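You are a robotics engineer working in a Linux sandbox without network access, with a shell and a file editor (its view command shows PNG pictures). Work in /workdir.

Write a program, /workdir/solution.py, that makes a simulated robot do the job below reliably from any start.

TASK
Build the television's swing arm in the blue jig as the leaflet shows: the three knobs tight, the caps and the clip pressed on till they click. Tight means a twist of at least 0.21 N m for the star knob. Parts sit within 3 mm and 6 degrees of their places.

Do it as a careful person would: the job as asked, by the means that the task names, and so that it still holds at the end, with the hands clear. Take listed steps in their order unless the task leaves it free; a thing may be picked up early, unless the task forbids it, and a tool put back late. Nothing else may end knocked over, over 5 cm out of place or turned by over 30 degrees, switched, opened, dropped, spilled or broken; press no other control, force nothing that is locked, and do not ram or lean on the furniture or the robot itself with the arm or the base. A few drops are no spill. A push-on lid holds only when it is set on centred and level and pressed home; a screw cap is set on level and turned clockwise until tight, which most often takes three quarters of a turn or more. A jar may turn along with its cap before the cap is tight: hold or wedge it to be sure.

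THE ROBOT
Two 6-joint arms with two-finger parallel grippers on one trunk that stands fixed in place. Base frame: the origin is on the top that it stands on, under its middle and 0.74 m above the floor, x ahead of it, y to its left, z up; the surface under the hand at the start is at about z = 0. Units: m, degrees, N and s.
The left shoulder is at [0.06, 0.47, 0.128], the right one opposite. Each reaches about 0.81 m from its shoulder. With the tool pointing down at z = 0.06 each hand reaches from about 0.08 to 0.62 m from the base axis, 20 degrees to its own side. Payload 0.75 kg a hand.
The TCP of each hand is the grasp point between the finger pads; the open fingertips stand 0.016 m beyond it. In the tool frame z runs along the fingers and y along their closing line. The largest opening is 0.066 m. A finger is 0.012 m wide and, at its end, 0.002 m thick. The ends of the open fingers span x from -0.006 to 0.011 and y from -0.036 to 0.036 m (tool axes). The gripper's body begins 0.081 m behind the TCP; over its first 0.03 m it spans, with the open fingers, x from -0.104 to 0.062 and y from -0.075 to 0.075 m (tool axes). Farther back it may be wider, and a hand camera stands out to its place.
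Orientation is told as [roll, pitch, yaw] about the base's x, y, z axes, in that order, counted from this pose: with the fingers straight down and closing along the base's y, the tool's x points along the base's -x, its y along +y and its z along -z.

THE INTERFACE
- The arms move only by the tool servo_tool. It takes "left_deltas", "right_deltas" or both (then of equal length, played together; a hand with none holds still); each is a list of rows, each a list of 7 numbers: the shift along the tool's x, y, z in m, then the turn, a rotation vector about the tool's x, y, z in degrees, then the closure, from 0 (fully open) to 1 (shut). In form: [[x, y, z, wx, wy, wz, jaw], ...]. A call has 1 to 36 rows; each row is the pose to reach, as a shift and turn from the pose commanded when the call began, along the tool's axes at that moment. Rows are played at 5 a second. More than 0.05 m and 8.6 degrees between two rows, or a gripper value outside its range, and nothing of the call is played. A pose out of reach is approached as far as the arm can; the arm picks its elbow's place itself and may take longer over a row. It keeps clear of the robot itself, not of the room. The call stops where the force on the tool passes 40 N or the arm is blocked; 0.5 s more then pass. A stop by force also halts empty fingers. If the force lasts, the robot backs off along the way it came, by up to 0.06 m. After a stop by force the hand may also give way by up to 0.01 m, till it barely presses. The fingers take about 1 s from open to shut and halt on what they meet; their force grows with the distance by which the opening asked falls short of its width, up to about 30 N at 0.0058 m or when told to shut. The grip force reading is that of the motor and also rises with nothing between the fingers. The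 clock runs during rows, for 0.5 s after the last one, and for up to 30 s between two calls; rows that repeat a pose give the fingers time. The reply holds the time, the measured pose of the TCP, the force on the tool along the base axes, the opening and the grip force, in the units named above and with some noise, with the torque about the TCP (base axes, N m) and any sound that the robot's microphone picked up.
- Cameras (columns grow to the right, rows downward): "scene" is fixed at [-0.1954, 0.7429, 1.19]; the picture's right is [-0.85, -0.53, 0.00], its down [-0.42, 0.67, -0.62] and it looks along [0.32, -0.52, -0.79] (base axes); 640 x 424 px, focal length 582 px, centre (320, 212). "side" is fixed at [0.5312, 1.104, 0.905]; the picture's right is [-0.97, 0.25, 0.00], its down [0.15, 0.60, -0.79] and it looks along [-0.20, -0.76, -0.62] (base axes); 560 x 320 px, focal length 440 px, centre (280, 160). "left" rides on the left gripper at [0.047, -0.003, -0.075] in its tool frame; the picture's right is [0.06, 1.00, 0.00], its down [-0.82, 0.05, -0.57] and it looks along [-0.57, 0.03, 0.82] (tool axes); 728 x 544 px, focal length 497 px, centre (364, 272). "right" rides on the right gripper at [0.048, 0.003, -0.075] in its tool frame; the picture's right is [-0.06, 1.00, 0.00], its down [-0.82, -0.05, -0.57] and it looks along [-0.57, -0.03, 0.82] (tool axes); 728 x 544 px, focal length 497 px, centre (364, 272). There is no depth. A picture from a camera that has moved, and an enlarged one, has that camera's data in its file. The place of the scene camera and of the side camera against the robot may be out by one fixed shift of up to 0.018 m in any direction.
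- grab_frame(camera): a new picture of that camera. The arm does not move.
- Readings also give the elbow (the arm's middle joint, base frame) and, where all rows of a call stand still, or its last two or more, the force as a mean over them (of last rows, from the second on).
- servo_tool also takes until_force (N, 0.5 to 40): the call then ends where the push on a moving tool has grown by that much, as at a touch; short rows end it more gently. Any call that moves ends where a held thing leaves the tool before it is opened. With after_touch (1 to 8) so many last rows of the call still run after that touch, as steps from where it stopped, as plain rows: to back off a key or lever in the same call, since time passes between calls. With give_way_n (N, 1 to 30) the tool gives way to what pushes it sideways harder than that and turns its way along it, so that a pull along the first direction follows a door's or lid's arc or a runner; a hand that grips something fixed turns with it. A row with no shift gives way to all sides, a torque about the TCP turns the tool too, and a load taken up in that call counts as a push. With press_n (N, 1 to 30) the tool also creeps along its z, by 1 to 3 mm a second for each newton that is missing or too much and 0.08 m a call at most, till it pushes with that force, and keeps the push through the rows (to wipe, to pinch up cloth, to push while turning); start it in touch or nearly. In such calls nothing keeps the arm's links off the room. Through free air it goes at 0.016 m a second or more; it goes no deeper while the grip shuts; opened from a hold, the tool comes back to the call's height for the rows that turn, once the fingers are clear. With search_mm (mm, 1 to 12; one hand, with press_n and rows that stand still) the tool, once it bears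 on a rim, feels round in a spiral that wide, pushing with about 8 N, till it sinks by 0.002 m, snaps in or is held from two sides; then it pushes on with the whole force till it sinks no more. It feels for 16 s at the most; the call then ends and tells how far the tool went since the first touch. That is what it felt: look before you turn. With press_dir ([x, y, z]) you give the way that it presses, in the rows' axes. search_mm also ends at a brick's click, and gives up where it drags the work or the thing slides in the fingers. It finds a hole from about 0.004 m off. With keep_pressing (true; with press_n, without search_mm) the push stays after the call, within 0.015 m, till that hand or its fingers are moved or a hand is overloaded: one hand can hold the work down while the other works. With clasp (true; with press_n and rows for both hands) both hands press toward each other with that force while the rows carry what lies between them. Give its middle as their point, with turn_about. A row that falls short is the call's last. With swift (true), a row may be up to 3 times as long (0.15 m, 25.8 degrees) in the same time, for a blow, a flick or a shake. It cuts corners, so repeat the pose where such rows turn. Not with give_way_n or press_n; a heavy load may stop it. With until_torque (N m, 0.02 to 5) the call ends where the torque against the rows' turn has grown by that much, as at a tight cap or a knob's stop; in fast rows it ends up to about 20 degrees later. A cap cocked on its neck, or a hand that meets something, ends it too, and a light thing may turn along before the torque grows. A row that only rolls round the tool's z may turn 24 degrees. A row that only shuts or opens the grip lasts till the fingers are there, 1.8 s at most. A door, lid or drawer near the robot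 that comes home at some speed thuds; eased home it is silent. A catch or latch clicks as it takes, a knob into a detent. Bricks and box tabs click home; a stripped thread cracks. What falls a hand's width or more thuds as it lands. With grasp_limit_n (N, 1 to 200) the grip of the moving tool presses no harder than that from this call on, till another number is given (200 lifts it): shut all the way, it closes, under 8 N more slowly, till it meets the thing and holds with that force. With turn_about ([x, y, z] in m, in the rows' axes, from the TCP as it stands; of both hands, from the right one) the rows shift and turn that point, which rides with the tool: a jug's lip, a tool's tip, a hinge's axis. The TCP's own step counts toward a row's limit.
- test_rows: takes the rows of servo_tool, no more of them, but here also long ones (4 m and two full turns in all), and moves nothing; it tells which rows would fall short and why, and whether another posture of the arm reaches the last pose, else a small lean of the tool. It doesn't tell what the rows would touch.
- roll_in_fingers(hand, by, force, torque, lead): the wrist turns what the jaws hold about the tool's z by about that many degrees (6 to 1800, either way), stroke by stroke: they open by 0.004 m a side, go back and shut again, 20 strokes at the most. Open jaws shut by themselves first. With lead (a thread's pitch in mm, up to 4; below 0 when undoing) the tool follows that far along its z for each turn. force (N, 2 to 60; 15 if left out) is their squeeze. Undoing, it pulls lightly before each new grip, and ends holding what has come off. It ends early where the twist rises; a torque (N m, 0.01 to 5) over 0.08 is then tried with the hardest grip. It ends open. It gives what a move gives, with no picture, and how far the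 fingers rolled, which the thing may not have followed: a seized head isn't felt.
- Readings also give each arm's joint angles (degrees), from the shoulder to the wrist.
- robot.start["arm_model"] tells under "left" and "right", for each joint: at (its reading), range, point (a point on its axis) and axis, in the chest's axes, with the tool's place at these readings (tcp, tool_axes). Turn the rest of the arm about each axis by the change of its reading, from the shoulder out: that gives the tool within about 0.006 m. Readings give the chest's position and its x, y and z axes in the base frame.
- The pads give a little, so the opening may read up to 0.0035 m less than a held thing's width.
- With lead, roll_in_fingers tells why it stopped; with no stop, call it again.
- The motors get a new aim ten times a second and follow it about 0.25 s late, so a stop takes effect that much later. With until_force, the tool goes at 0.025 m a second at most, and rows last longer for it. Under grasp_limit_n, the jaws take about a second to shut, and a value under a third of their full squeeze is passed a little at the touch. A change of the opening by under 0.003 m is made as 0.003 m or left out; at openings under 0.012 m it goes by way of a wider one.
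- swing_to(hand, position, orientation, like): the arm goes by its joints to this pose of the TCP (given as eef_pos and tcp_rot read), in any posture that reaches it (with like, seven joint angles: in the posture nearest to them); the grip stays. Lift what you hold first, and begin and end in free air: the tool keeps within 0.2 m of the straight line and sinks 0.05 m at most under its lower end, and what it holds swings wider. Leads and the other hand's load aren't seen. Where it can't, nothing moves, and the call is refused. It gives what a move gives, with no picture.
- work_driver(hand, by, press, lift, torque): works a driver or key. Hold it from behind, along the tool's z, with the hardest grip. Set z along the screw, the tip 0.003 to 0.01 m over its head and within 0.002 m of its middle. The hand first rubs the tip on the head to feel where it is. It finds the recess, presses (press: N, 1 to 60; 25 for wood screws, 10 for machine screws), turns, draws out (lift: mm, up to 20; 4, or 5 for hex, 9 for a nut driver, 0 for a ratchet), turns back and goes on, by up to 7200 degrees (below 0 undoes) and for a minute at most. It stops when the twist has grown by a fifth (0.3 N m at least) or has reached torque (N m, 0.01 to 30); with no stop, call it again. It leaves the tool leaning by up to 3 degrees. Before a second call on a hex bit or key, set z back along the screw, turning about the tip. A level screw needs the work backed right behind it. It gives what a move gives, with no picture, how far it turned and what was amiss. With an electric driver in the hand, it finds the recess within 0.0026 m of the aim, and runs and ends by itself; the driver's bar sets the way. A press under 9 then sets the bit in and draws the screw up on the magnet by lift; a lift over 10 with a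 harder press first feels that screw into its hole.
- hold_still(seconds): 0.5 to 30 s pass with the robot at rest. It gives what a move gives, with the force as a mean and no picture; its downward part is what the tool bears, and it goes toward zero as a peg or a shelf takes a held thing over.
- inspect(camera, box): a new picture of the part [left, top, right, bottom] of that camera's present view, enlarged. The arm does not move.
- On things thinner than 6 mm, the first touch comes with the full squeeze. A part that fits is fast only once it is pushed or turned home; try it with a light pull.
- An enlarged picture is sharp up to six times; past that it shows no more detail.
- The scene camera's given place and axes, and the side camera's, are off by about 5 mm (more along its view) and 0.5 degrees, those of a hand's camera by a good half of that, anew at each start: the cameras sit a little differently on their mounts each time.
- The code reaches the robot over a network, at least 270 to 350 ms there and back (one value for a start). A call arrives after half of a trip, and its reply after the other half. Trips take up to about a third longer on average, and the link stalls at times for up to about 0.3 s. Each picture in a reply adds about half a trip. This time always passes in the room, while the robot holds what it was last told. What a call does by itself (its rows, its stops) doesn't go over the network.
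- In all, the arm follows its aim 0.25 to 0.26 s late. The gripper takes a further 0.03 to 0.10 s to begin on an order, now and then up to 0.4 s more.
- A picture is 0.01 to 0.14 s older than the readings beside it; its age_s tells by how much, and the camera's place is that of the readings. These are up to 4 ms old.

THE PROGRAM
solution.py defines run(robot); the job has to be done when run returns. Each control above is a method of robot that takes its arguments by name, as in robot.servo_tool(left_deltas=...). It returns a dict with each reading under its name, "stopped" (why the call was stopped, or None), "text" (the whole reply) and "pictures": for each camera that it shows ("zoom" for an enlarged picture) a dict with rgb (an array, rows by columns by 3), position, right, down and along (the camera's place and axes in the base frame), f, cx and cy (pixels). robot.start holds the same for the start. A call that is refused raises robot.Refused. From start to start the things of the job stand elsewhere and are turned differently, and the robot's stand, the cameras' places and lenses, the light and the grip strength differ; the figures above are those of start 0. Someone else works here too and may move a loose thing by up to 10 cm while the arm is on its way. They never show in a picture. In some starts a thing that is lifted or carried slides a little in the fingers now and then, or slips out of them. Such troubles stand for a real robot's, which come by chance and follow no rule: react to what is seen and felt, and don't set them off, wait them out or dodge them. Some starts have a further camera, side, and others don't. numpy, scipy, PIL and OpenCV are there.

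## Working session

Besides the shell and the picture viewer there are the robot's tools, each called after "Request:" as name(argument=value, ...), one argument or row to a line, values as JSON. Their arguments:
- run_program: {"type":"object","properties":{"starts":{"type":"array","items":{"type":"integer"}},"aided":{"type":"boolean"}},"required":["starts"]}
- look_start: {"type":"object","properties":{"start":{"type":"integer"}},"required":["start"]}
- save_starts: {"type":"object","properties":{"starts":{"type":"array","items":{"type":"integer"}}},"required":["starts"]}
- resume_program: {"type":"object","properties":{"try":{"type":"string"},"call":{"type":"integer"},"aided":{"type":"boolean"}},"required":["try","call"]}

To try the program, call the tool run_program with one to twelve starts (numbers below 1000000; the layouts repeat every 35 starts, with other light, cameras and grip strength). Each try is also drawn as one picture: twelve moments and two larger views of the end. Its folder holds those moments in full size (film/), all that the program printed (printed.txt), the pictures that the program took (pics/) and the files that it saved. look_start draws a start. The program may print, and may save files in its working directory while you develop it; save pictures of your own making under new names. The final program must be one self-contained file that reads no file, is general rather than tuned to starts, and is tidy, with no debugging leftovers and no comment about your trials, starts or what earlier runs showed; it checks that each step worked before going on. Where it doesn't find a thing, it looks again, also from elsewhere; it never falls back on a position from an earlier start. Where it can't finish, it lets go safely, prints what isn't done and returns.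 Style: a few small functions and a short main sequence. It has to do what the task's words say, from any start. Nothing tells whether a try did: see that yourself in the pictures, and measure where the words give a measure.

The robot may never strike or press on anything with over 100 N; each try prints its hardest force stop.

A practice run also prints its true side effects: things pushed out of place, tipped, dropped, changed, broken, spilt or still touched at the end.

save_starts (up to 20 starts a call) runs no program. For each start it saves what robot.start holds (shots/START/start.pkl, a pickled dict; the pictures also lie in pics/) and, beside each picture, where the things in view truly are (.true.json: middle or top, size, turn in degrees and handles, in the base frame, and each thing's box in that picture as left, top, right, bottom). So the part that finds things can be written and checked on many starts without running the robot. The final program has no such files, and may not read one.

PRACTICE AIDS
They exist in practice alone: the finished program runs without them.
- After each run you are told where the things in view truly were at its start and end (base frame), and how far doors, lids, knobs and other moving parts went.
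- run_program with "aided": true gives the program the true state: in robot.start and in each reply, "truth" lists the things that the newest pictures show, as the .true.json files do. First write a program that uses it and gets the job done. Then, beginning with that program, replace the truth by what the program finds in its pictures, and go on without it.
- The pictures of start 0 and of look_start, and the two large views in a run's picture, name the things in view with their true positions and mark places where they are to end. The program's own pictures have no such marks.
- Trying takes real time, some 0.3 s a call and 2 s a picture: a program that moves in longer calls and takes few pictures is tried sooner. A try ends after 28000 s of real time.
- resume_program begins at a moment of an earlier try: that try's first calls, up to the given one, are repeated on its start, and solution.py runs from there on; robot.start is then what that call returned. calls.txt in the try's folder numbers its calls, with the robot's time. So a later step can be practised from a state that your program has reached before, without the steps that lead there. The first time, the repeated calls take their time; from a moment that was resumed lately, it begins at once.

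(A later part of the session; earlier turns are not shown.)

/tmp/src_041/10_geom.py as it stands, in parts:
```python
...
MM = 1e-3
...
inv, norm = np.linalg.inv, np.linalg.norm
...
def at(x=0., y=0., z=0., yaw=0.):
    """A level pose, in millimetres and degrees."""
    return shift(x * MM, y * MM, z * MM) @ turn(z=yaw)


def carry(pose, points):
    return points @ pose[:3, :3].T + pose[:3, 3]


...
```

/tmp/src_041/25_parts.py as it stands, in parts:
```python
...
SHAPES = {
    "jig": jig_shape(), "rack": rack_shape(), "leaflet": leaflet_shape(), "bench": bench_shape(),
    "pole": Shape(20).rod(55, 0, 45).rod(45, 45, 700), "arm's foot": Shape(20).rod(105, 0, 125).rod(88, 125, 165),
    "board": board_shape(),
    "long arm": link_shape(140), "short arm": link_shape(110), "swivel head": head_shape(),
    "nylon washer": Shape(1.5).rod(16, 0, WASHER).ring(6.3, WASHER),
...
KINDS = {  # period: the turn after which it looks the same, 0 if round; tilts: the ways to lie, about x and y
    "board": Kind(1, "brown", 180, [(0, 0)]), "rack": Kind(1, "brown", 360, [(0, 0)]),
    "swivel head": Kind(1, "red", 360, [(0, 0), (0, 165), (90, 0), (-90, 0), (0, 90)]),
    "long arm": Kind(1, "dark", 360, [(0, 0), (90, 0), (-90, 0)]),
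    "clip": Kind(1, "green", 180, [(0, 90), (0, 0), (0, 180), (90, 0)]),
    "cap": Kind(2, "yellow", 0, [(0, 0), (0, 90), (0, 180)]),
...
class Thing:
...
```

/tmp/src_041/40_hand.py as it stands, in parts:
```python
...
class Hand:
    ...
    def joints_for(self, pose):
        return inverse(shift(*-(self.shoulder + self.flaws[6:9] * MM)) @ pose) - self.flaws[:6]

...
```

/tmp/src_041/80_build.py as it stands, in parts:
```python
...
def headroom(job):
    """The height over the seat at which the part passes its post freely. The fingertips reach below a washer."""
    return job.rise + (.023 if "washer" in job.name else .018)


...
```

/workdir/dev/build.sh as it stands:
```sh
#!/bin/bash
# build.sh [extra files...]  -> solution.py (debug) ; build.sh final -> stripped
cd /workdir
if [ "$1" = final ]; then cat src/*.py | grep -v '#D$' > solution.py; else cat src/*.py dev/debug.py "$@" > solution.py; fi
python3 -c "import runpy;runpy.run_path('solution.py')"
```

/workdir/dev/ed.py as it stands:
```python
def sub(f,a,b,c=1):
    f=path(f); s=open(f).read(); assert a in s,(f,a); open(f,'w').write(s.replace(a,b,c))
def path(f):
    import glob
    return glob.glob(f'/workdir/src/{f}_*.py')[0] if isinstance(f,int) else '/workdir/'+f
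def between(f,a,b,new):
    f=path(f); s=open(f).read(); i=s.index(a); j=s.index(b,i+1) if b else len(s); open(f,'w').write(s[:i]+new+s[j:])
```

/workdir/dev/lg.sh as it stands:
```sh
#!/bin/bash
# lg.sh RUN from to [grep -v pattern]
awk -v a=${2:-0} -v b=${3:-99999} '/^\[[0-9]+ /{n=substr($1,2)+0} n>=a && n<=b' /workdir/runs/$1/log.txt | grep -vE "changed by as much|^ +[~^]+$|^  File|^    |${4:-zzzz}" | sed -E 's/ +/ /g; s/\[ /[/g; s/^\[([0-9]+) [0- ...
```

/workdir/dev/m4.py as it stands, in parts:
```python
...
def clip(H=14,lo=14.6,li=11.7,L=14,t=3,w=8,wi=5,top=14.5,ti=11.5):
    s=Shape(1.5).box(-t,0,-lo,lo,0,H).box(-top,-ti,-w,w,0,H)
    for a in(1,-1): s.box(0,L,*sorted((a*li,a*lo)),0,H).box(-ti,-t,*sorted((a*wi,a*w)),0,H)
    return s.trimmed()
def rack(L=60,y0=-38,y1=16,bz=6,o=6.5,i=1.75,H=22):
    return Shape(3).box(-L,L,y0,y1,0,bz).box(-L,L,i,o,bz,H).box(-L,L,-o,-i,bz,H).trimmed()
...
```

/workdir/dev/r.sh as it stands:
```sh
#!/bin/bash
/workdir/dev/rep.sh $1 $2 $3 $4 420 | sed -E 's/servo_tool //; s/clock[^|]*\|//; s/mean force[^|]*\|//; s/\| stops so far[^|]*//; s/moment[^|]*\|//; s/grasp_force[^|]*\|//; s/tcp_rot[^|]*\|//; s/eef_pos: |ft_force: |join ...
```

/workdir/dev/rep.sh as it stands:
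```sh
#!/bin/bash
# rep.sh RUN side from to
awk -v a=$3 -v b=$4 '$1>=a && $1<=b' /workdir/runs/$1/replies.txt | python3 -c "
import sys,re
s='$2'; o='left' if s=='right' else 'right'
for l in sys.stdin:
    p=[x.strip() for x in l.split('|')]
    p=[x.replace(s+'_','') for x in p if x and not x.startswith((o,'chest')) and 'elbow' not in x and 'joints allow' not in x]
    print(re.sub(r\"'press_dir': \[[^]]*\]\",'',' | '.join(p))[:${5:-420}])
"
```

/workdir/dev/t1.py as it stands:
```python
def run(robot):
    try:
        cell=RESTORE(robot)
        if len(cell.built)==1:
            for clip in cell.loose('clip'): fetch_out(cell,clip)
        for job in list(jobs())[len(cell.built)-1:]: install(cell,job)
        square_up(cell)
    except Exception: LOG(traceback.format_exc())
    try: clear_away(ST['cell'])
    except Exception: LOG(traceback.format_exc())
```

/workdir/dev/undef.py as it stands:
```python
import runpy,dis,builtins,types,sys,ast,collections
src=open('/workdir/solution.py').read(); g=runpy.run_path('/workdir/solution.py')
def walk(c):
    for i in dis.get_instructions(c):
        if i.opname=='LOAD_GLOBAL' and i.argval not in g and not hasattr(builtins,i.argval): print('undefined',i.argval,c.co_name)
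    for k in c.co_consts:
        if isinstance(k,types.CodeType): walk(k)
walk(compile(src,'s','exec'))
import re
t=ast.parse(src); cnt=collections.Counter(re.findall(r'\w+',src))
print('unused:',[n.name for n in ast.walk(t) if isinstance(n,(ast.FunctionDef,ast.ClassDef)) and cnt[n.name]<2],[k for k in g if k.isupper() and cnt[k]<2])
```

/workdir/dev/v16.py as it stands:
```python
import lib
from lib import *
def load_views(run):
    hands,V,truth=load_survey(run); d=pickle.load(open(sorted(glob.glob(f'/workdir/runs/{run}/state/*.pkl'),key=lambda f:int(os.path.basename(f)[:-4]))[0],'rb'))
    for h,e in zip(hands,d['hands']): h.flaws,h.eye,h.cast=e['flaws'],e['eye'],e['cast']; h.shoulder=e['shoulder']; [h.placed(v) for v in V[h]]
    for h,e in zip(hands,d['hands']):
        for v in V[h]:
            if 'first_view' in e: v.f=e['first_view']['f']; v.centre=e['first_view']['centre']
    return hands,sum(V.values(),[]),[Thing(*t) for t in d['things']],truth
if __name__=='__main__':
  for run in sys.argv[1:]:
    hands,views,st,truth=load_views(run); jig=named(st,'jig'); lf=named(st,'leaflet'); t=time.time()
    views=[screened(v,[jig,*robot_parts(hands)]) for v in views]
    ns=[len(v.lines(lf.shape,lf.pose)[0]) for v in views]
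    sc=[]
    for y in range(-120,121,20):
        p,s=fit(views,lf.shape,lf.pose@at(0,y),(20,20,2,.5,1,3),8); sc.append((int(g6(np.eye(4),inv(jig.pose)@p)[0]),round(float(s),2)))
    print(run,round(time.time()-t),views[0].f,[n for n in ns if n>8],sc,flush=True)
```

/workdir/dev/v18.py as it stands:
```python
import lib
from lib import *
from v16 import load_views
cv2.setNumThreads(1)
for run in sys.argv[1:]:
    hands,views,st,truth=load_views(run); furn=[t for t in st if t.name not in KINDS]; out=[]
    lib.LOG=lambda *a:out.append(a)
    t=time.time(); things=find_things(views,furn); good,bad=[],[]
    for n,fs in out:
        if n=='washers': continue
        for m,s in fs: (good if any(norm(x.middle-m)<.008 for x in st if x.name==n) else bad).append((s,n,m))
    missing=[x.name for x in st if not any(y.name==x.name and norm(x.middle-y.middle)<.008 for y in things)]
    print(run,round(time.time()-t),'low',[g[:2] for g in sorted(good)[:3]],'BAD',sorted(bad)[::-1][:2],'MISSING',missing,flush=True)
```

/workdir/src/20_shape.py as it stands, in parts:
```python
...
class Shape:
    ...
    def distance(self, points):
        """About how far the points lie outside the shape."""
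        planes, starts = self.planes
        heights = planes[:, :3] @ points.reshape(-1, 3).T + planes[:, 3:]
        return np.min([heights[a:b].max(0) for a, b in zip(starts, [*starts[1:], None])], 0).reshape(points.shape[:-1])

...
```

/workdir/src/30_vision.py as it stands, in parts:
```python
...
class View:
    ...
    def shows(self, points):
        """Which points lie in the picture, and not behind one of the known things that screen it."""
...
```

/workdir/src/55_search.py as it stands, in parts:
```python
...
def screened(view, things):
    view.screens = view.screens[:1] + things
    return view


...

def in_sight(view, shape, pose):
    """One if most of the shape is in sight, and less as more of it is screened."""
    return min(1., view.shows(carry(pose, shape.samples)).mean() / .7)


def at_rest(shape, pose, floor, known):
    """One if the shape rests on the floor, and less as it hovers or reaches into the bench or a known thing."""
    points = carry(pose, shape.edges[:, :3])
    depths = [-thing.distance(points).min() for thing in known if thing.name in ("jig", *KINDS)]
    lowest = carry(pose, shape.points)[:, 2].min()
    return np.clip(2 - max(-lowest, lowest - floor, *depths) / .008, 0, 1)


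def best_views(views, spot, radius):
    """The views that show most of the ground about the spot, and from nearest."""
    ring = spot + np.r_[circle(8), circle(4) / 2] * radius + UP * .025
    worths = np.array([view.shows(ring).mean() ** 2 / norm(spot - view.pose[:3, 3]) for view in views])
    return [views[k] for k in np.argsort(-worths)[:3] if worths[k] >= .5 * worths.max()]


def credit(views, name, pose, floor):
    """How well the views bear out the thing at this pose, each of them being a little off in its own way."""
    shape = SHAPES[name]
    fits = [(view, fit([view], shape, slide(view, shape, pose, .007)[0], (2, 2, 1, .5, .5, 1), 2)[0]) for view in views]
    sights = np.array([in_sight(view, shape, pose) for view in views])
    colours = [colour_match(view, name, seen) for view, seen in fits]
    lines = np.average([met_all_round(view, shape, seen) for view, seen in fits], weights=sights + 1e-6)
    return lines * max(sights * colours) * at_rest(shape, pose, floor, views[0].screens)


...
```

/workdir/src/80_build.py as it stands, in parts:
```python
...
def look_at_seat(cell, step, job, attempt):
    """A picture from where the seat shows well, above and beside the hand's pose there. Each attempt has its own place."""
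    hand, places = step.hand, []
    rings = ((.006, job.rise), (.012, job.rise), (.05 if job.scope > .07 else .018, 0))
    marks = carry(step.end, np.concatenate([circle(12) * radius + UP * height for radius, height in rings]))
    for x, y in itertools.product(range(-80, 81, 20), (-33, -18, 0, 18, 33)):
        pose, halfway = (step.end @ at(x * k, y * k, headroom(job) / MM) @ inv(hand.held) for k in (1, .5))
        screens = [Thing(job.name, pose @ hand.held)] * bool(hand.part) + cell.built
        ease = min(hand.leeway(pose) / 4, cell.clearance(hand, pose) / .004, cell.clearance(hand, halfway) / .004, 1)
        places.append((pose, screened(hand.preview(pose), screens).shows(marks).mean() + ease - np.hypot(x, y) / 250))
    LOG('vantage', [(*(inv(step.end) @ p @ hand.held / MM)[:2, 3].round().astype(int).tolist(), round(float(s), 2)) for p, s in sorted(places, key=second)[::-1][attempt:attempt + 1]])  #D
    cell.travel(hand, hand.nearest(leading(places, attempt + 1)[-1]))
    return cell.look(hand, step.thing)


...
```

View /workdir/view/a.png

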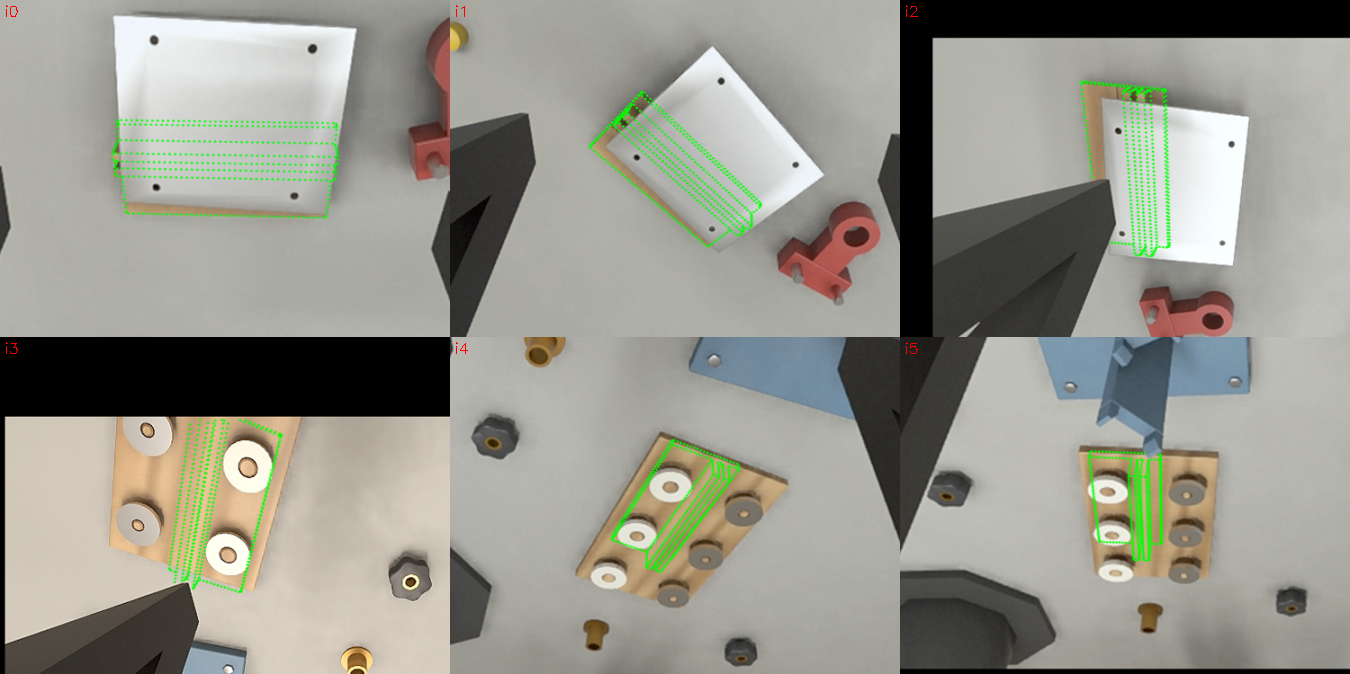

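```bash
cd /workdir/dev && cat > /tmp/e3.py <<'E'
from ed import *
between(55,'def in_sight(','def best_views(','''def in_sight(view, name, pose):
    """One if most of the thing is in sight, and less as more of it is screened. The plate may cover its rack."""
    return min(1., view.shows(carry(pose, SHAPES[name].samples)).mean() / (.35 if name == "rack" else .7))


def plausible(name, pose, floor, known):
    """One if the thing rests on the floor, and less as it hovers, reaches into something or has its colour from wood."""
    thing = Thing(name, pose)
    points, lowest = carry(pose, thing.shape.edges[:, :3]), carry(pose, thing.shape.points)[:, 2].min()
    depths = [-other.distance(points).min() for other in known if other.name in ("jig", *KINDS)]
    on_wood = any(other.distance(thing.middle * (1, 1, 0)) < .005 for other in known if other.name in ("board", "rack"))
    return np.clip(2 - max(-lowest, lowest - floor, *depths) / .008, 0, .7 if on_wood and KINDS[name].colour == "brown" else 1)


''')
sub(55,'in_sight(view, shape, pose) for','in_sight(view, name, pose) for')
sub(55,'at_rest(shape, pose, floor, views[0].screens)','plausible(name, pose, floor, views[0].screens)')
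E
PYTHONPATH=. python3 /tmp/e3.py; grep -n at_rest ../src/*.py; grep -c "held up above" ../runs/0{31,33,41}_*/log.txt | grep -v ':0'; ls ../runs | grep -E '^0(33|41)_' | xargs -P2 -n3 timeout 570 python3 v18.py | cut -c1-170
```

```text
../runs/031_start0/log.txt:1
../runs/033_start38/log.txt:1
../runs/041_start79/log.txt:1
../runs/041_start83/log.txt:1
033_start42 25 low [(0.65, 'bush'), (0.7, 'bush'), (0.7, 'short arm')] BAD [] MISSING []
033_start38 43 low [(0.61, 'bush'), (0.65, 'short arm'), (0.67, 'plate')] BAD [] MISSING []
033_start45 27 low [(0.67, 'bush'), (0.68, 'short arm'), (0.72, 'board')] BAD [] MISSING []
033_start47 27 low [(0.69, 'bush'), (0.71, 'bush'), (0.71, 'bush')] BAD [] MISSING []
033_start39 47 low [(0.64, 'bush'), (0.68, 'short arm'), (0.69, 'bush')] BAD [] MISSING []
033_start48 34 low [(0.68, 'short arm'), (0.71, 'bush'), (0.75, 'swivel head')] BAD [] MISSING []
033_start40 44 low [(0.63, 'plate'), (0.68, 'short arm'), (0.76, 'clip')] BAD [(0.84, 'plate', [0.248, 0.392, 0.009])] MISSING ['plate']
033_start50 38 low [(0.66, 'bush'), (0.69, 'short arm'), (0.7, 'plate')] BAD [] MISSING []
033_start61 41 low [(0.56, 'rack'), (0.68, 'short arm'), (0.75, 'clip')] BAD [] MISSING []
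033_start52 33 low [(0.69, 'short arm'), (0.72, 'clip'), (0.72, 'plate')] BAD [] MISSING []
033_start66 31 low [(0.68, 'bush'), (0.7, 'plate'), (0.7, 'short arm')] BAD [(0.53, 'short arm', [0.667, -0.206, 0.017])] MISSING []
041_start71 27 low [(0.67, 'bush'), (0.7, 'short arm'), (0.76, 'board')] BAD [] MISSING []
033_start69 37 low [(0.66, 'plate'), (0.71, 'short arm'), (0.73, 'bush')] BAD [] MISSING []
041_start75 37 low [(0.71, 'short arm'), (0.72, 'bush'), (0.73, 'bush')] BAD [] MISSING []
041_start78 29 low [(0.77, 'clip'), (0.78, 'short arm'), (0.8, 'board')] BAD [] MISSING []
041_start79 35 low [(0.69, 'short arm'), (0.71, 'bush'), (0.74, 'bush')] BAD [] MISSING []
041_start89 33 low [(0.67, 'bush'), (0.73, 'short arm'), (0.79, 'bush')] BAD [] MISSING []
041_start83 36 low [(0.7, 'short arm'), (0.76, 'bush'), (0.77, 'plate')] BAD [] MISSING []
041_start90 27 low [(0.67, 'bush'), (0.68, 'short arm'), (0.73, 'bush')] BAD [] MISSING []
041_start88 43 low [(0.64, 'plate'), (0.66, 'bush'), (0.66, 'short arm')] BAD [(0.56, 'bush', [0.082, 0.009, 0.011])] MISSING ['bush']
041_start92 32 low [(0.69, 'bush'), (0.73, 'short arm'), (0.76, 'rack')] BAD [] MISSING []
041_start93 26 low [(0.62, 'bush'), (0.65, 'bush'), (0.68, 'short arm')] BAD [] MISSING []
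041_start97 29 low [(0.6, 'rack'), (0.67, 'short arm'), (0.71, 'board')] BAD [] MISSING []
041_start99 22 low [(0.69, 'bush'), (0.7, 'bush'), (0.72, 'clip')] BAD [] MISSING []
```

```bash
cd /workdir; for r in 031_start0 033_start38 041_start79; do n=$(grep "held up above" runs/$r/log.txt | sed 's/\[\([0-9]*\) .*/\1/'); s=$(dev/lg.sh $r $((n-25)) $n | grep ' step ' | tail -1); echo $s | cut -c1-200; side=$(echo $s | grep -oE 'left|right'); dev/lg.sh $r $((n-12)) $n | grep -E 'vantage|stage|again|held|work' | cut -c1-100; dev/r.sh $r $side $((n-7)) $((n-1)) | cut -c1-130; done
```

```text
560 step nylon washer right -2.04 final [0.185 -0.389 0.019] 20.0233 [0.352 -0.131 0.092] 20.0 [56.357 32.079 68.739 -16.35 95.092 -44.663]
565 stage [-1.3 -0. 5.2 -0. -0.1 -0.1]
568 vantage [(20, -33, 1.76)]
571 a_held 0.8183 [0.4 0. -0.3 0.3 1.5 0.8]
571 b_work 0.6648 [-0.4 -0.9 -0.6 -0.1 0.3 -2.2]
572 TROUBLE the nylon washer is held up above its post
565 {6}  [0.1956 -0.3865 0.0393] |  [2.1 0.3 6.5] |  0.0479 |  [36.0 -9.7 0.0 143.2 -3.8 66.2 -5.0] 
566 {5}  [0.1932 -0.3877 0.0335] |  [-0.1 -0.6 6.2] |  0.0479 |  [36.1 -7.7 0.0 143.2 -3.8 66.0 -5.0] 
567 {1}  [0.1932 -0.3877 0.0332] |  [2.8 1.1 6.8] |   0.0286 |  [36.1 -7.7 0.0 143.3 -3.8 65.9 -5.0] 
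568 {7}  [0.1929 -0.3887 0.0736] |  [0.8 -2.1 -10.1] |  0.0286 |  [36.1 -14.2 0.0 139.7 -3.7 76.0 -5.1] 
569 {21}  [0.3612 -0.181 0.1946] |  [-10.9 -15.3 -7.5] |  0.0286 |  [49.9 23.6 0.0 66.2 -13.5 107.5 -37.1] 
570 {8}  [0.3836 -0.0984 0.1718] |  [-15.6 -23.8 -8.9] |  0.0286 |  [55.4 43.4 0.0 36.9 -17.7 115.4 -51.1] 
571 grab_frame {'camera': 'right'} taken
78 step bush right -0.13 final [0.464 -0.45 -0. ] 0.0723 [0.338 0.006 0.037] 0.0 [59.145 45.718 50.797 0.754 84.761 -17.047]
82 stage [-0.1 0.1 5. 0.2 0.1 -0. ]
85 vantage [(0, -33, 1.76)]
87 a_held 0.7373 [0.1 0.1 -0.6 -0.3 -0.5 -0. ]
87 b_work 0.6266 [-0.2 -0.7 0.2 0.1 0.4 -0.4]
90 stage [14.3 -8.7 17.2 0.1 -1.7 -1.3]
91 again [14.9 -6.4 13.7 1.2 -1.2 -0.7]
92 again [15.2 -7.6 8.7 0.2 -0.3 -1.4]
92 TROUBLE the bush is held up above its post
85 {5}  [0.4668 -0.4506 0.0587] |  [-0.9 0.3 -8.4] |  0.0165 |  [2.5 17.4 0.0 100.0 0.5 64.1 12.7]
86 {20}  [0.3742 -0.0041 0.1235] |  [-13.8 -22.7 -6.1] |  0.0165 |  [56.0 51.2 0.0 28.5 0.1 101.6 -20.0]
87 grab_frame {'camera': 'right'} taken
88 {14}  [0.3555 -0.004 0.1022] |  [23.9 24.7 1.9] |  0.0165 |  [57.9 47.1 0.0 40.4 -0.8 94.9 -16.6]
89 {6}  [0.3545 -0.0054 0.1024] |  [30.3 20.6 1.6] |  0.0165 |  [57.9 45.3 0.0 43.8 -0.8 92.4 -16.4]
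90 {5}  [0.3542 -0.0057 0.1024] |  [31.3 12.4 6.6] |  0.0165 |  [57.9 43.8 0.0 46.5 -0.8 90.0 -16.6]
91 {6}  [0.3548 -0.0033 0.0989] |  [16.2 -20.4 5.4] |  0.0162 |  [57.7 43.7 0.0 47.3 0.1 88.6 -17.4]
580 step bush right -0.17 final [0.249 -0.395 0.002] 0.6088 [0.353 -0.03 0.096] 0.0 [56.998 37.775 54.053 -0.585 86.953 -3.685]
585 stage [0.3 0.7 4.9 0.3 -0.2 0.1]
588 vantage [(0, 33, 1.76)]
591 a_held 0.6971 [-0.1 0.1 -0. -0.3 -0.3 0. ]
591 b_work 0.5367 [-1.4 -1.1 0.4 0.2 0.1 0.6]
594 stage [12.2 -8.3 16. -0. -1.4 -0.9]
595 again [12.8 -6.7 10.6 0.4 -1.6 -0.4]
596 again [13. -6.8 9.1 0.6 -0.7 -1.1]
596 TROUBLE the bush is held up above its post
589 {21}  [0.3983 -0.1346 0.18] |  [-8.5 -8.9 -4.5] |  0.0165 |  [44.7 23.1 0.0 67.1 0.0 88.7 0.9]
590 {8}  [0.3833 -0.0371 0.1774] |  [-14.1 -18.4 -7.8] |  0.0165 |  [53.1 41.2 0.0 36.8 0.3 100.7 -7.4]
591 grab_frame {'camera': 'right'} taken
592 {9}  [0.3661 -0.0303 0.1592] |  [19.9 18.2 4.2] |  0.0165 |  [55.5 39.8 0.0 42.9 -0.8 97.2 -4.8]
593 {7}  [0.3643 -0.032 0.1611] |  [29.2 18.7 1.6] |  0.0165 |  [55.8 36.9 0.0 47.7 -1.5 93.4 -4.3]
594 {5}  [0.3641 -0.032 0.1614] |  [29.4 9.7 5.5] |  0.0165 |  [55.8 35.8 0.0 49.6 -1.5 91.6 -4.8]
595 {6}  [0.3647 -0.0304 0.156] |  [28.1 -2.7 12.0] |  0.0165 |  [55.8 35.5 0.0 51.1 -1.4 89.9 -5.2]
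```

```bash
cd /workdir/dev && cat > /tmp/e4.py <<'E'
from ed import *
sub(80,'''        pose, halfway = (step.end @ at(x * k, y * k, headroom(job) / MM) @ inv(hand.held) for k in (1, .5))
''','''        pose, halfway, above = (step.end @ at(x * k, y * k, headroom(job) / MM) @ inv(hand.held) for k in (1, .5, 0))
''')
sub(80,'''        places.append((pose, screened(''','''        ease -= max(min(hand.joints_for(above)[2], 50) - hand.joints_for(pose)[2], 0) / 25  # A stretched arm sags as it draws in.
        places.append((pose, screened(''')
E
PYTHONPATH=. python3 /tmp/e4.py; cd ..; cat src/10_geom.py src/25_parts.py src/50_calibrate.py
```

```text
"""Builds the television's swing arm in its jig."""
import collections
import contextlib
import copy
import functools
import itertools

import cv2
import numpy as np
from scipy import ndimage
from scipy.optimize import least_squares
from scipy.spatial import ConvexHull
from scipy.spatial.distance import cdist
from scipy.spatial.transform import Rotation

MM = 1e-3
UNITS = np.array([MM, MM, MM, 1, 1, 1])
UP = np.array([0., 0., 1.])
inv, norm = np.linalg.inv, np.linalg.norm


class Trouble(Exception):
    """A step did not work out."""


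class Lost(Trouble):
    """A thing is not where it was believed to be."""

    def __init__(self, thing):
        super().__init__(f"the {thing.name} has got lost")
        self.thing = thing


# ---------------------------------------------------------------- poses

def shift(x=0., y=0., z=0.):
    pose = np.eye(4)
    pose[:3, 3] = x, y, z
    return pose


def turn(x=0., y=0., z=0.):
    """The pose of a rotation vector in degrees."""
    pose = np.eye(4)
    pose[:3, :3] = cv2.Rodrigues(np.radians([x, y, z], dtype=float))[0]
    return pose


def at(x=0., y=0., z=0., yaw=0.):
    """A level pose, in millimetres and degrees."""
    return shift(x * MM, y * MM, z * MM) @ turn(z=yaw)


def carry(pose, points):
    return points @ pose[:3, :3].T + pose[:3, 3]


def rotation_of(pose):
    return Rotation.from_matrix(pose[:3, :3]).as_rotvec(degrees=True)


def yaw_of(pose):
    return np.degrees(np.arctan2(pose[1, 0], pose[0, 0]))


def levelled(pose, place=None):
    """The pose with only its yaw left, at its own place or at that of another pose."""
    return shift(*(pose if place is None else place)[:3, 3]) @ turn(z=yaw_of(pose))


def nudged(pose, step):
    """The pose shifted (m) and turned about its own origin (degrees), along the base axes."""
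    out = turn(*step[3:]) @ pose
    out[:3, 3] = pose[:3, 3] + step[:3]
    return out


def gap(pose, goal):
    """The step that nudges pose onto goal."""
    return np.r_[goal[:3, 3] - pose[:3, 3], rotation_of(goal @ inv(pose))]


def unit(vectors):
    return vectors / (norm(vectors, axis=-1, keepdims=True) + 1e-12)


def first(pair):
    return pair[0]


def second(pair):
    return pair[1]


def leading(scored, count):
    """The items with the best scores."""
    return [item for item, _ in sorted(scored, key=second, reverse=True)[:count]]


def circle(count):
    angles = (np.arange(count) + .5) * 2 * np.pi / count
    return np.c_[np.cos(angles), np.sin(angles), np.zeros(count)]


# ---------------------------------------------------------------- the things
# A part's origin lies on the face that it sits on, with z up as it is built in.

SIDEWAYS = turn(z=90) @ turn(x=90)
WASHER, FLANGE, LINK, BOSS, POST = 4, 3, 22, 22.5, 48.5
FIRST_SEAT = at(z=33, yaw=-14)
NEXT_SEAT = {"long arm": at(140, 0, BOSS, 40), "short arm": at(110, 0, BOSS, -76)}
RESTS = {"long arm": 118.3, "short arm": 88.4, "swivel head": 27.2}
STUDS, STUD_GAP, TAB = at(47, 0, BOSS), 19, 5.5
SHEET, SHEET_MIDDLE = 3.4, at(15.3, 0, 8)
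CLIP_SEAT = at(70, 0, LINK + .8)


def with_post(shape, seat):
    return shape.rod(5.9, 0, 27.5, seat).rod(3.8, 27.5, POST - .5, seat)


def jig_shape():
    shape = Shape(3).box(-64.6, 325, -82.9, 56.4, 0, 11.3).box(-64.6, -49.6, -47.5, 47.5, 11.3, 81)
    shape.box(-49.6, -45, -38, 38, 14, 78).box(-45, 0, -17.7, 17.7, 11.3, 33).rod(17.7, 11.3, 33)
    for x in (-30, 310.6):
        for y in (-69.7, 47.1):
            shape.rod(4.3, 11.3, 14.1, at(x, y))
    frame = FIRST_SEAT
    for link, out in RESTS.items():
        frame = frame @ at(z=WASHER + FLANGE)
        shape.box(-4.75, 4.75, -18.8, 18.8, 11.3 - frame[2, 3] / MM, 0, frame @ at(out))
        for side in (0, 180):
            horn = [(12.9, 0), (18.8, 0), (18.8, 11.2), (16, 11.2), (12.9, 6.2)]
            shape.prism(horn, -4.75, 4.75, frame @ at(out, yaw=side) @ SIDEWAYS)
        frame = frame @ NEXT_SEAT.get(link, np.eye(4))
    return with_post(shape, FIRST_SEAT).trimmed()


def link_shape(length):
    shape = Shape(2.5).rod(16.9, 0, LINK).rod(16.9, 0, BOSS, at(length)).box(0, length, -11.7, 11.7, 0, LINK)
    return with_post(shape.ring(9.05, LINK), at(length, z=BOSS)).trimmed()


def head_shape():
    shape = Shape().rod(16.95, 0, LINK).box(0, 40, -11.7, 11.7, 0, LINK).box(37, 58, -27.8, 27.8, 0, BOSS)
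    for y in (STUD_GAP, -STUD_GAP):
        shape.rod(3.9, 0, 16.3, STUDS @ at(y=y))
    return shape.ring(9.15, LINK).trimmed()


def knob_shape():
    shape = Shape(1.5).solid(circle(12) * 15.7, 5.5, 17).rod(6.3, 0, 5.5).ring(6.3, 17).ring(4.2, 17).ring(4.2, 0)
    angles = np.linspace(0, 2 * np.pi, 61)
    radii = 15.5 + 1.2 * np.cos(6 * angles)
    for z in (5.5, 17):
        shape.path(np.c_[radii * np.cos(angles), radii * np.sin(angles), z + 0 * angles])
    return shape


def plate_shape():
    shape = Shape(2.5).box(-SHEET / 2, SHEET / 2, -56.4, 56.4, -47.4, 47.4, SHEET_MIDDLE).box(-9, 13.6, -28, 28, 0, TAB)
    for side in (1, -1):
        for end in (1, -1):
            shape.ring(4.25, TAB * (end > 0), at(y=side * STUD_GAP))
            for face in (1, -1):
                shape.ring(2.3, face * SHEET / 2, SHEET_MIDDLE @ at(0, 37.5 * side, 37.5 * end) @ SIDEWAYS)
    return shape.trimmed()


def clip_shape():
    shape = Shape(1.5).box(-7.6, 7.6, -15.4, 15.4, 0, 2.9).box(-7.6, 7.6, -8.8, 8.8, 11, 13.9)
    for side in (0, 180):
        shape.box(-7.6, 7.6, 12.6, 15.4, -13.5, 0, at(yaw=side)).box(-7.6, 7.6, 5.7, 8.8, 2.9, 11, at(yaw=side))
    return shape.trimmed()


def board_shape():
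    shape = Shape(3).box(-94.8, 94.8, -55.9, 55.9, 0, 7.6)
    for x, y in itertools.product((-64, 0, 64), (-32, 32)):
        shape.solid(circle(8) * 10, 7.6, 18, at(x, y))
    return shape


def rack_shape():
    shape = Shape(3).box(-40, 16, -60, 60, 0, 5.8)
    return shape.box(2, 6.8, -60, 60, 5.8, 22.7).box(-6.8, -2, -60, 60, 5.8, 22.7).trimmed()


def leaflet_shape():
    shape = Shape(5).box(0, 3, -210, 210, 0, 297, at(z=3) @ turn(y=31))
    return shape.solid([(5, 0), (300, 0), (150, 235)], -210, 210, turn(x=90))


def bench_shape():
    """The bench's top, with the walls behind it and to its right."""
    shape = Shape(20).path([(-710, -432, 0), (710, -432, 0), (710, 432, 0), (-710, 432, 0), (-710, -432, 0)])
    return shape.solid(circle(4) * 1000 + (1427, 0, 0), 0, 900).solid(circle(4) * 1000 + (0, 1150, 0), 0, 900)


@functools.lru_cache(8)
def finger_shape(width, margin=0.):
    """The fingers in the tool's frame, as the hand's camera sees them."""
    shape = Shape(1.5)
    for side in (1, -1):
        corners = np.array([(16, 17.8, -20.5), (8.9, 1.6, 15.5), (8.9, 0, 15.5), (-1, 0, 15.5), (-22.9, 6.2, -44.5),
                            (-34, 9, -75), (-34, 43, -75), (27, 43, -75), (27, 9, -75)])
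        knuckle = np.array([(x, y, z) for x, z in ((15, -28), (24, -35), (26, -48), (15, -80)) for y in (4, 60)])
        corners, knuckle = ((points + (0, width / 2 / MM, 0)) * (1, side, 1) for points in (corners, knuckle))
        shape.path(corners[:5]).path(corners[[2, 3, 2, 3]])
        for points in (corners, knuckle):
            shape.hull(np.concatenate([points + margin * step for step in np.r_[np.eye(3), -np.eye(3)]]))
    return shape


SHAPES = {
    "jig": jig_shape(), "rack": rack_shape(), "leaflet": leaflet_shape(), "bench": bench_shape(),
    "pole": Shape(20).rod(55, 0, 45).rod(45, 45, 700), "arm's foot": Shape(20).rod(105, 0, 125).rod(88, 125, 165),
    "board": board_shape(),
    "long arm": link_shape(140), "short arm": link_shape(110), "swivel head": head_shape(),
    "nylon washer": Shape(1.5).rod(16, 0, WASHER).ring(6.3, WASHER),
    "steel washer": Shape(1.5).rod(15, 0, WASHER).ring(4.35, WASHER),
    "bush": Shape(1.5).rod(14, 0, 2.8).rod(8.73, 2.8, 22.8).ring(6.2, 22.8).ring(6.2, 0).trimmed(),
    "knob": knob_shape(), "plate": plate_shape(), "cap": Shape(1.2).rod(7.3, 0, 12.8).ring(4.2, 0),
    "clip": clip_shape(),
}

Kind = collections.namedtuple("Kind", "count colour period tilts")
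KINDS = {  # period: the turn after which it looks the same, 0 if round; tilts: the ways to lie, about x and y
    "board": Kind(1, "brown", 180, [(0, 0)]), "rack": Kind(1, "brown", 360, [(0, 0)]),
    "swivel head": Kind(1, "red", 360, [(0, 0), (0, 165), (90, 0), (-90, 0), (0, 90)]),
    "long arm": Kind(1, "dark", 360, [(0, 0), (90, 0), (-90, 0)]),
    "clip": Kind(1, "green", 180, [(0, 90), (0, 0), (0, 180), (90, 0)]),
    "cap": Kind(2, "yellow", 0, [(0, 0), (0, 90), (0, 180)]),
    "bush": Kind(3, "brown", 0, [(0, 0), (0, 105), (0, 180)]),
    "knob": Kind(3, "dark", 60, [(0, 0), (0, 180), (90, 0)]),
    "nylon washer": Kind(3, "grey", 0, [(0, 0)]), "steel washer": Kind(3, "grey", 0, [(0, 0)]),
    "short arm": Kind(1, "grey", 360, [(0, 0), (90, 0), (-90, 0)]),
    "plate": Kind(1, "grey", 360, [(0, 90), (0, -61), (0, -114), (0, -90), (20, -88, -20)]),
}


class Thing:
    def __init__(self, name, pose, shape=None):
        self.name, self.shape = name, shape or SHAPES[name]
        self.move_to(pose)

    def move_to(self, pose):
        self.pose, self.back, self.middle = pose, inv(pose), carry(pose, self.shape.middle)

    def distance(self, points):
        return self.shape.distance(carry(self.back, points))

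    def touches(self, other):
        return self.distance(carry(other.pose, other.shape.edges[:, :3])).min() < .012

    def hides(self, eye, points):
        return self.shape.hides(carry(self.back, eye), carry(self.back, points))


# ---------------------------------------------------------------- getting to know the arms

SURVEY = [(.30, 0, 0), (.30, -15, 60), (.22, -15, 120), (.32, -15, 110), (.38, -45, 60), (.46, -50, 60),
          (.38, -60, 25), (.46, -72, 0), (.46, -42, -50), (.46, -45, -120), (.22, -5, -120), (.22, -45, -60)]


def survey(hand, aside=0):
    """Pictures of the hand's side of the bench from high up."""
    side, views = np.sign(hand.shoulder[1]), []
    for reach, bearing, twist in SURVEY:
        goal = shift(*hand.shoulder[:2], HIGH) @ turn(z=side * bearing) @ shift(reach) @ turn(z=side * twist + aside)
        hand.swing(goal @ DOWN)
        views.append(hand.look())
    return views


def find_eye(hand, views):
    """Sets the camera's place on the hand by the open fingers, which stand out in the mean of the views,
    and its colour cast by the grey bench."""
    mean = copy.copy(views[0])
    mean.rgb = np.exp(sum(np.log(view.rgb + np.float32(30)) for view in views) / len(views)) - 30
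    mean.pose, mean.screens = hand.mount, []
    fingers = finger_shape(OPEN)
    starts = [hand.mount @ at(*step) @ inv(hand.mount) for step in itertools.product((-3, 3), (-3, 3), (-10, 0, 10))]
    fits = [fit([mean], fingers, start, (20, 20, 20, .3, .3, .3), 18, TIP) for start in starts]
    hand.eye = inv(max(fits, key=second)[0]) @ hand.mount
    tones = np.log(np.concatenate([view.rgb[:150:6, ::6].reshape(-1, 3) for view in views]) + 1.)
    tones = tones[(tones.min(1) > 4.3) & (tones.max(1) < 5.4)]
    tints = tones - tones.mean(1, keepdims=True)
    hand.cast = np.exp(np.median(tints[norm(tints - np.median(tints, 0), axis=1) < .12], 0))


def guess_jig(views):
    """The two ways in which the jig may lie on the large blue patch before the robot."""
    grid = np.mgrid[100:550:6, -420:420:6, 11:12].T[0] * MM
    votes = np.zeros(grid.shape[:2])
    for view in views:
        seen = view.shows(grid)
        columns, rows = view.project(grid[seen]).astype(int).T
        votes[seen] += view.mask("blue")[rows, columns] - .5
    labels, count = ndimage.label(ndimage.binary_opening(votes > 0, iterations=3))
    if not count:
        raise Trouble("the jig is not in sight")
    patch = grid[labels == np.bincount(labels[labels > 0]).argmax()]
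    middle, (length, breadth), yaw = cv2.minAreaRect(patch[:, :2].astype(np.float32) / MM)
    return [at(*middle, 0, yaw + 90 * (length < breadth) + flip) @ at(-130, 13) for flip in (0, 180)]


def sighting(view, shape, pose, doubt):
    """Where a large shape seems to be, from a camera that may be off by so many degrees; with a score."""
    yaws = np.arange(-(doubt // 2), doubt // 2 + 1) * 2.5
    start, _ = max((slide(view, shape, pose @ turn(z=yaw), .012 * doubt) for yaw in yaws), key=second)
    return fit([view], shape, start, np.array([4, 4, 4, .8, .8, .8]) * doubt, 3 + 2.5 * doubt)


def calibrate(hands, views, jig, sightings):
    """Sets the flaws of both arms so that their sightings of the jig agree. Gives the jig's pose."""
    traces = []
    for view, (pose, score) in zip(views, sightings):
        points, tangents = view.lines(SHAPES["jig"], pose)
        if score > .45 and len(points) > 150:
            every = len(points) // 50
            traces.append((view, points[::every], *view.trace((points[::every], tangents[::every]), pose)))
    if any(sum(view.hand is hand for view, *_ in traces) < 2 for hand in hands):
        raise Trouble("the jig is not seen well")

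    def errors(values):
        for hand, flaws in zip(hands, values[3:].reshape(2, -1)):
            hand.flaws = flaws
        return np.concatenate([hand.oddness() for hand in hands] + [
            np.arcsinh(((view.hand.placed(view).project(carry(jig @ at(*values[:2], 0, values[2]), points))
                         - pixels) * normals).sum(1) / 3) / 1.5 for view, points, pixels, normals in traces])

    values = least_squares(errors, np.r_[0, 0, 0, hands[0].flaws, hands[1].flaws], ftol=1e-3).x
    errors(values)
    for view in views:
        view.hand.placed(view)
    return jig @ at(*values[:2], 0, values[2])


def find_jig(hands, views):
    ways = [(jig, [sighting(view, SHAPES["jig"], jig, 4) for view in views]) for jig in guess_jig(views)]
    jig = calibrate(hands, views, *max(ways, key=lambda way: sum(map(second, way[1]))))
    return calibrate(hands, views, jig, [sighting(view, SHAPES["jig"], jig, 1) for view in views])
```

```bash
cd /workdir && dev/build.sh dev/t1.py && python3 dev/undef.py
```

```text
unused: ['__getattr__'] []
```

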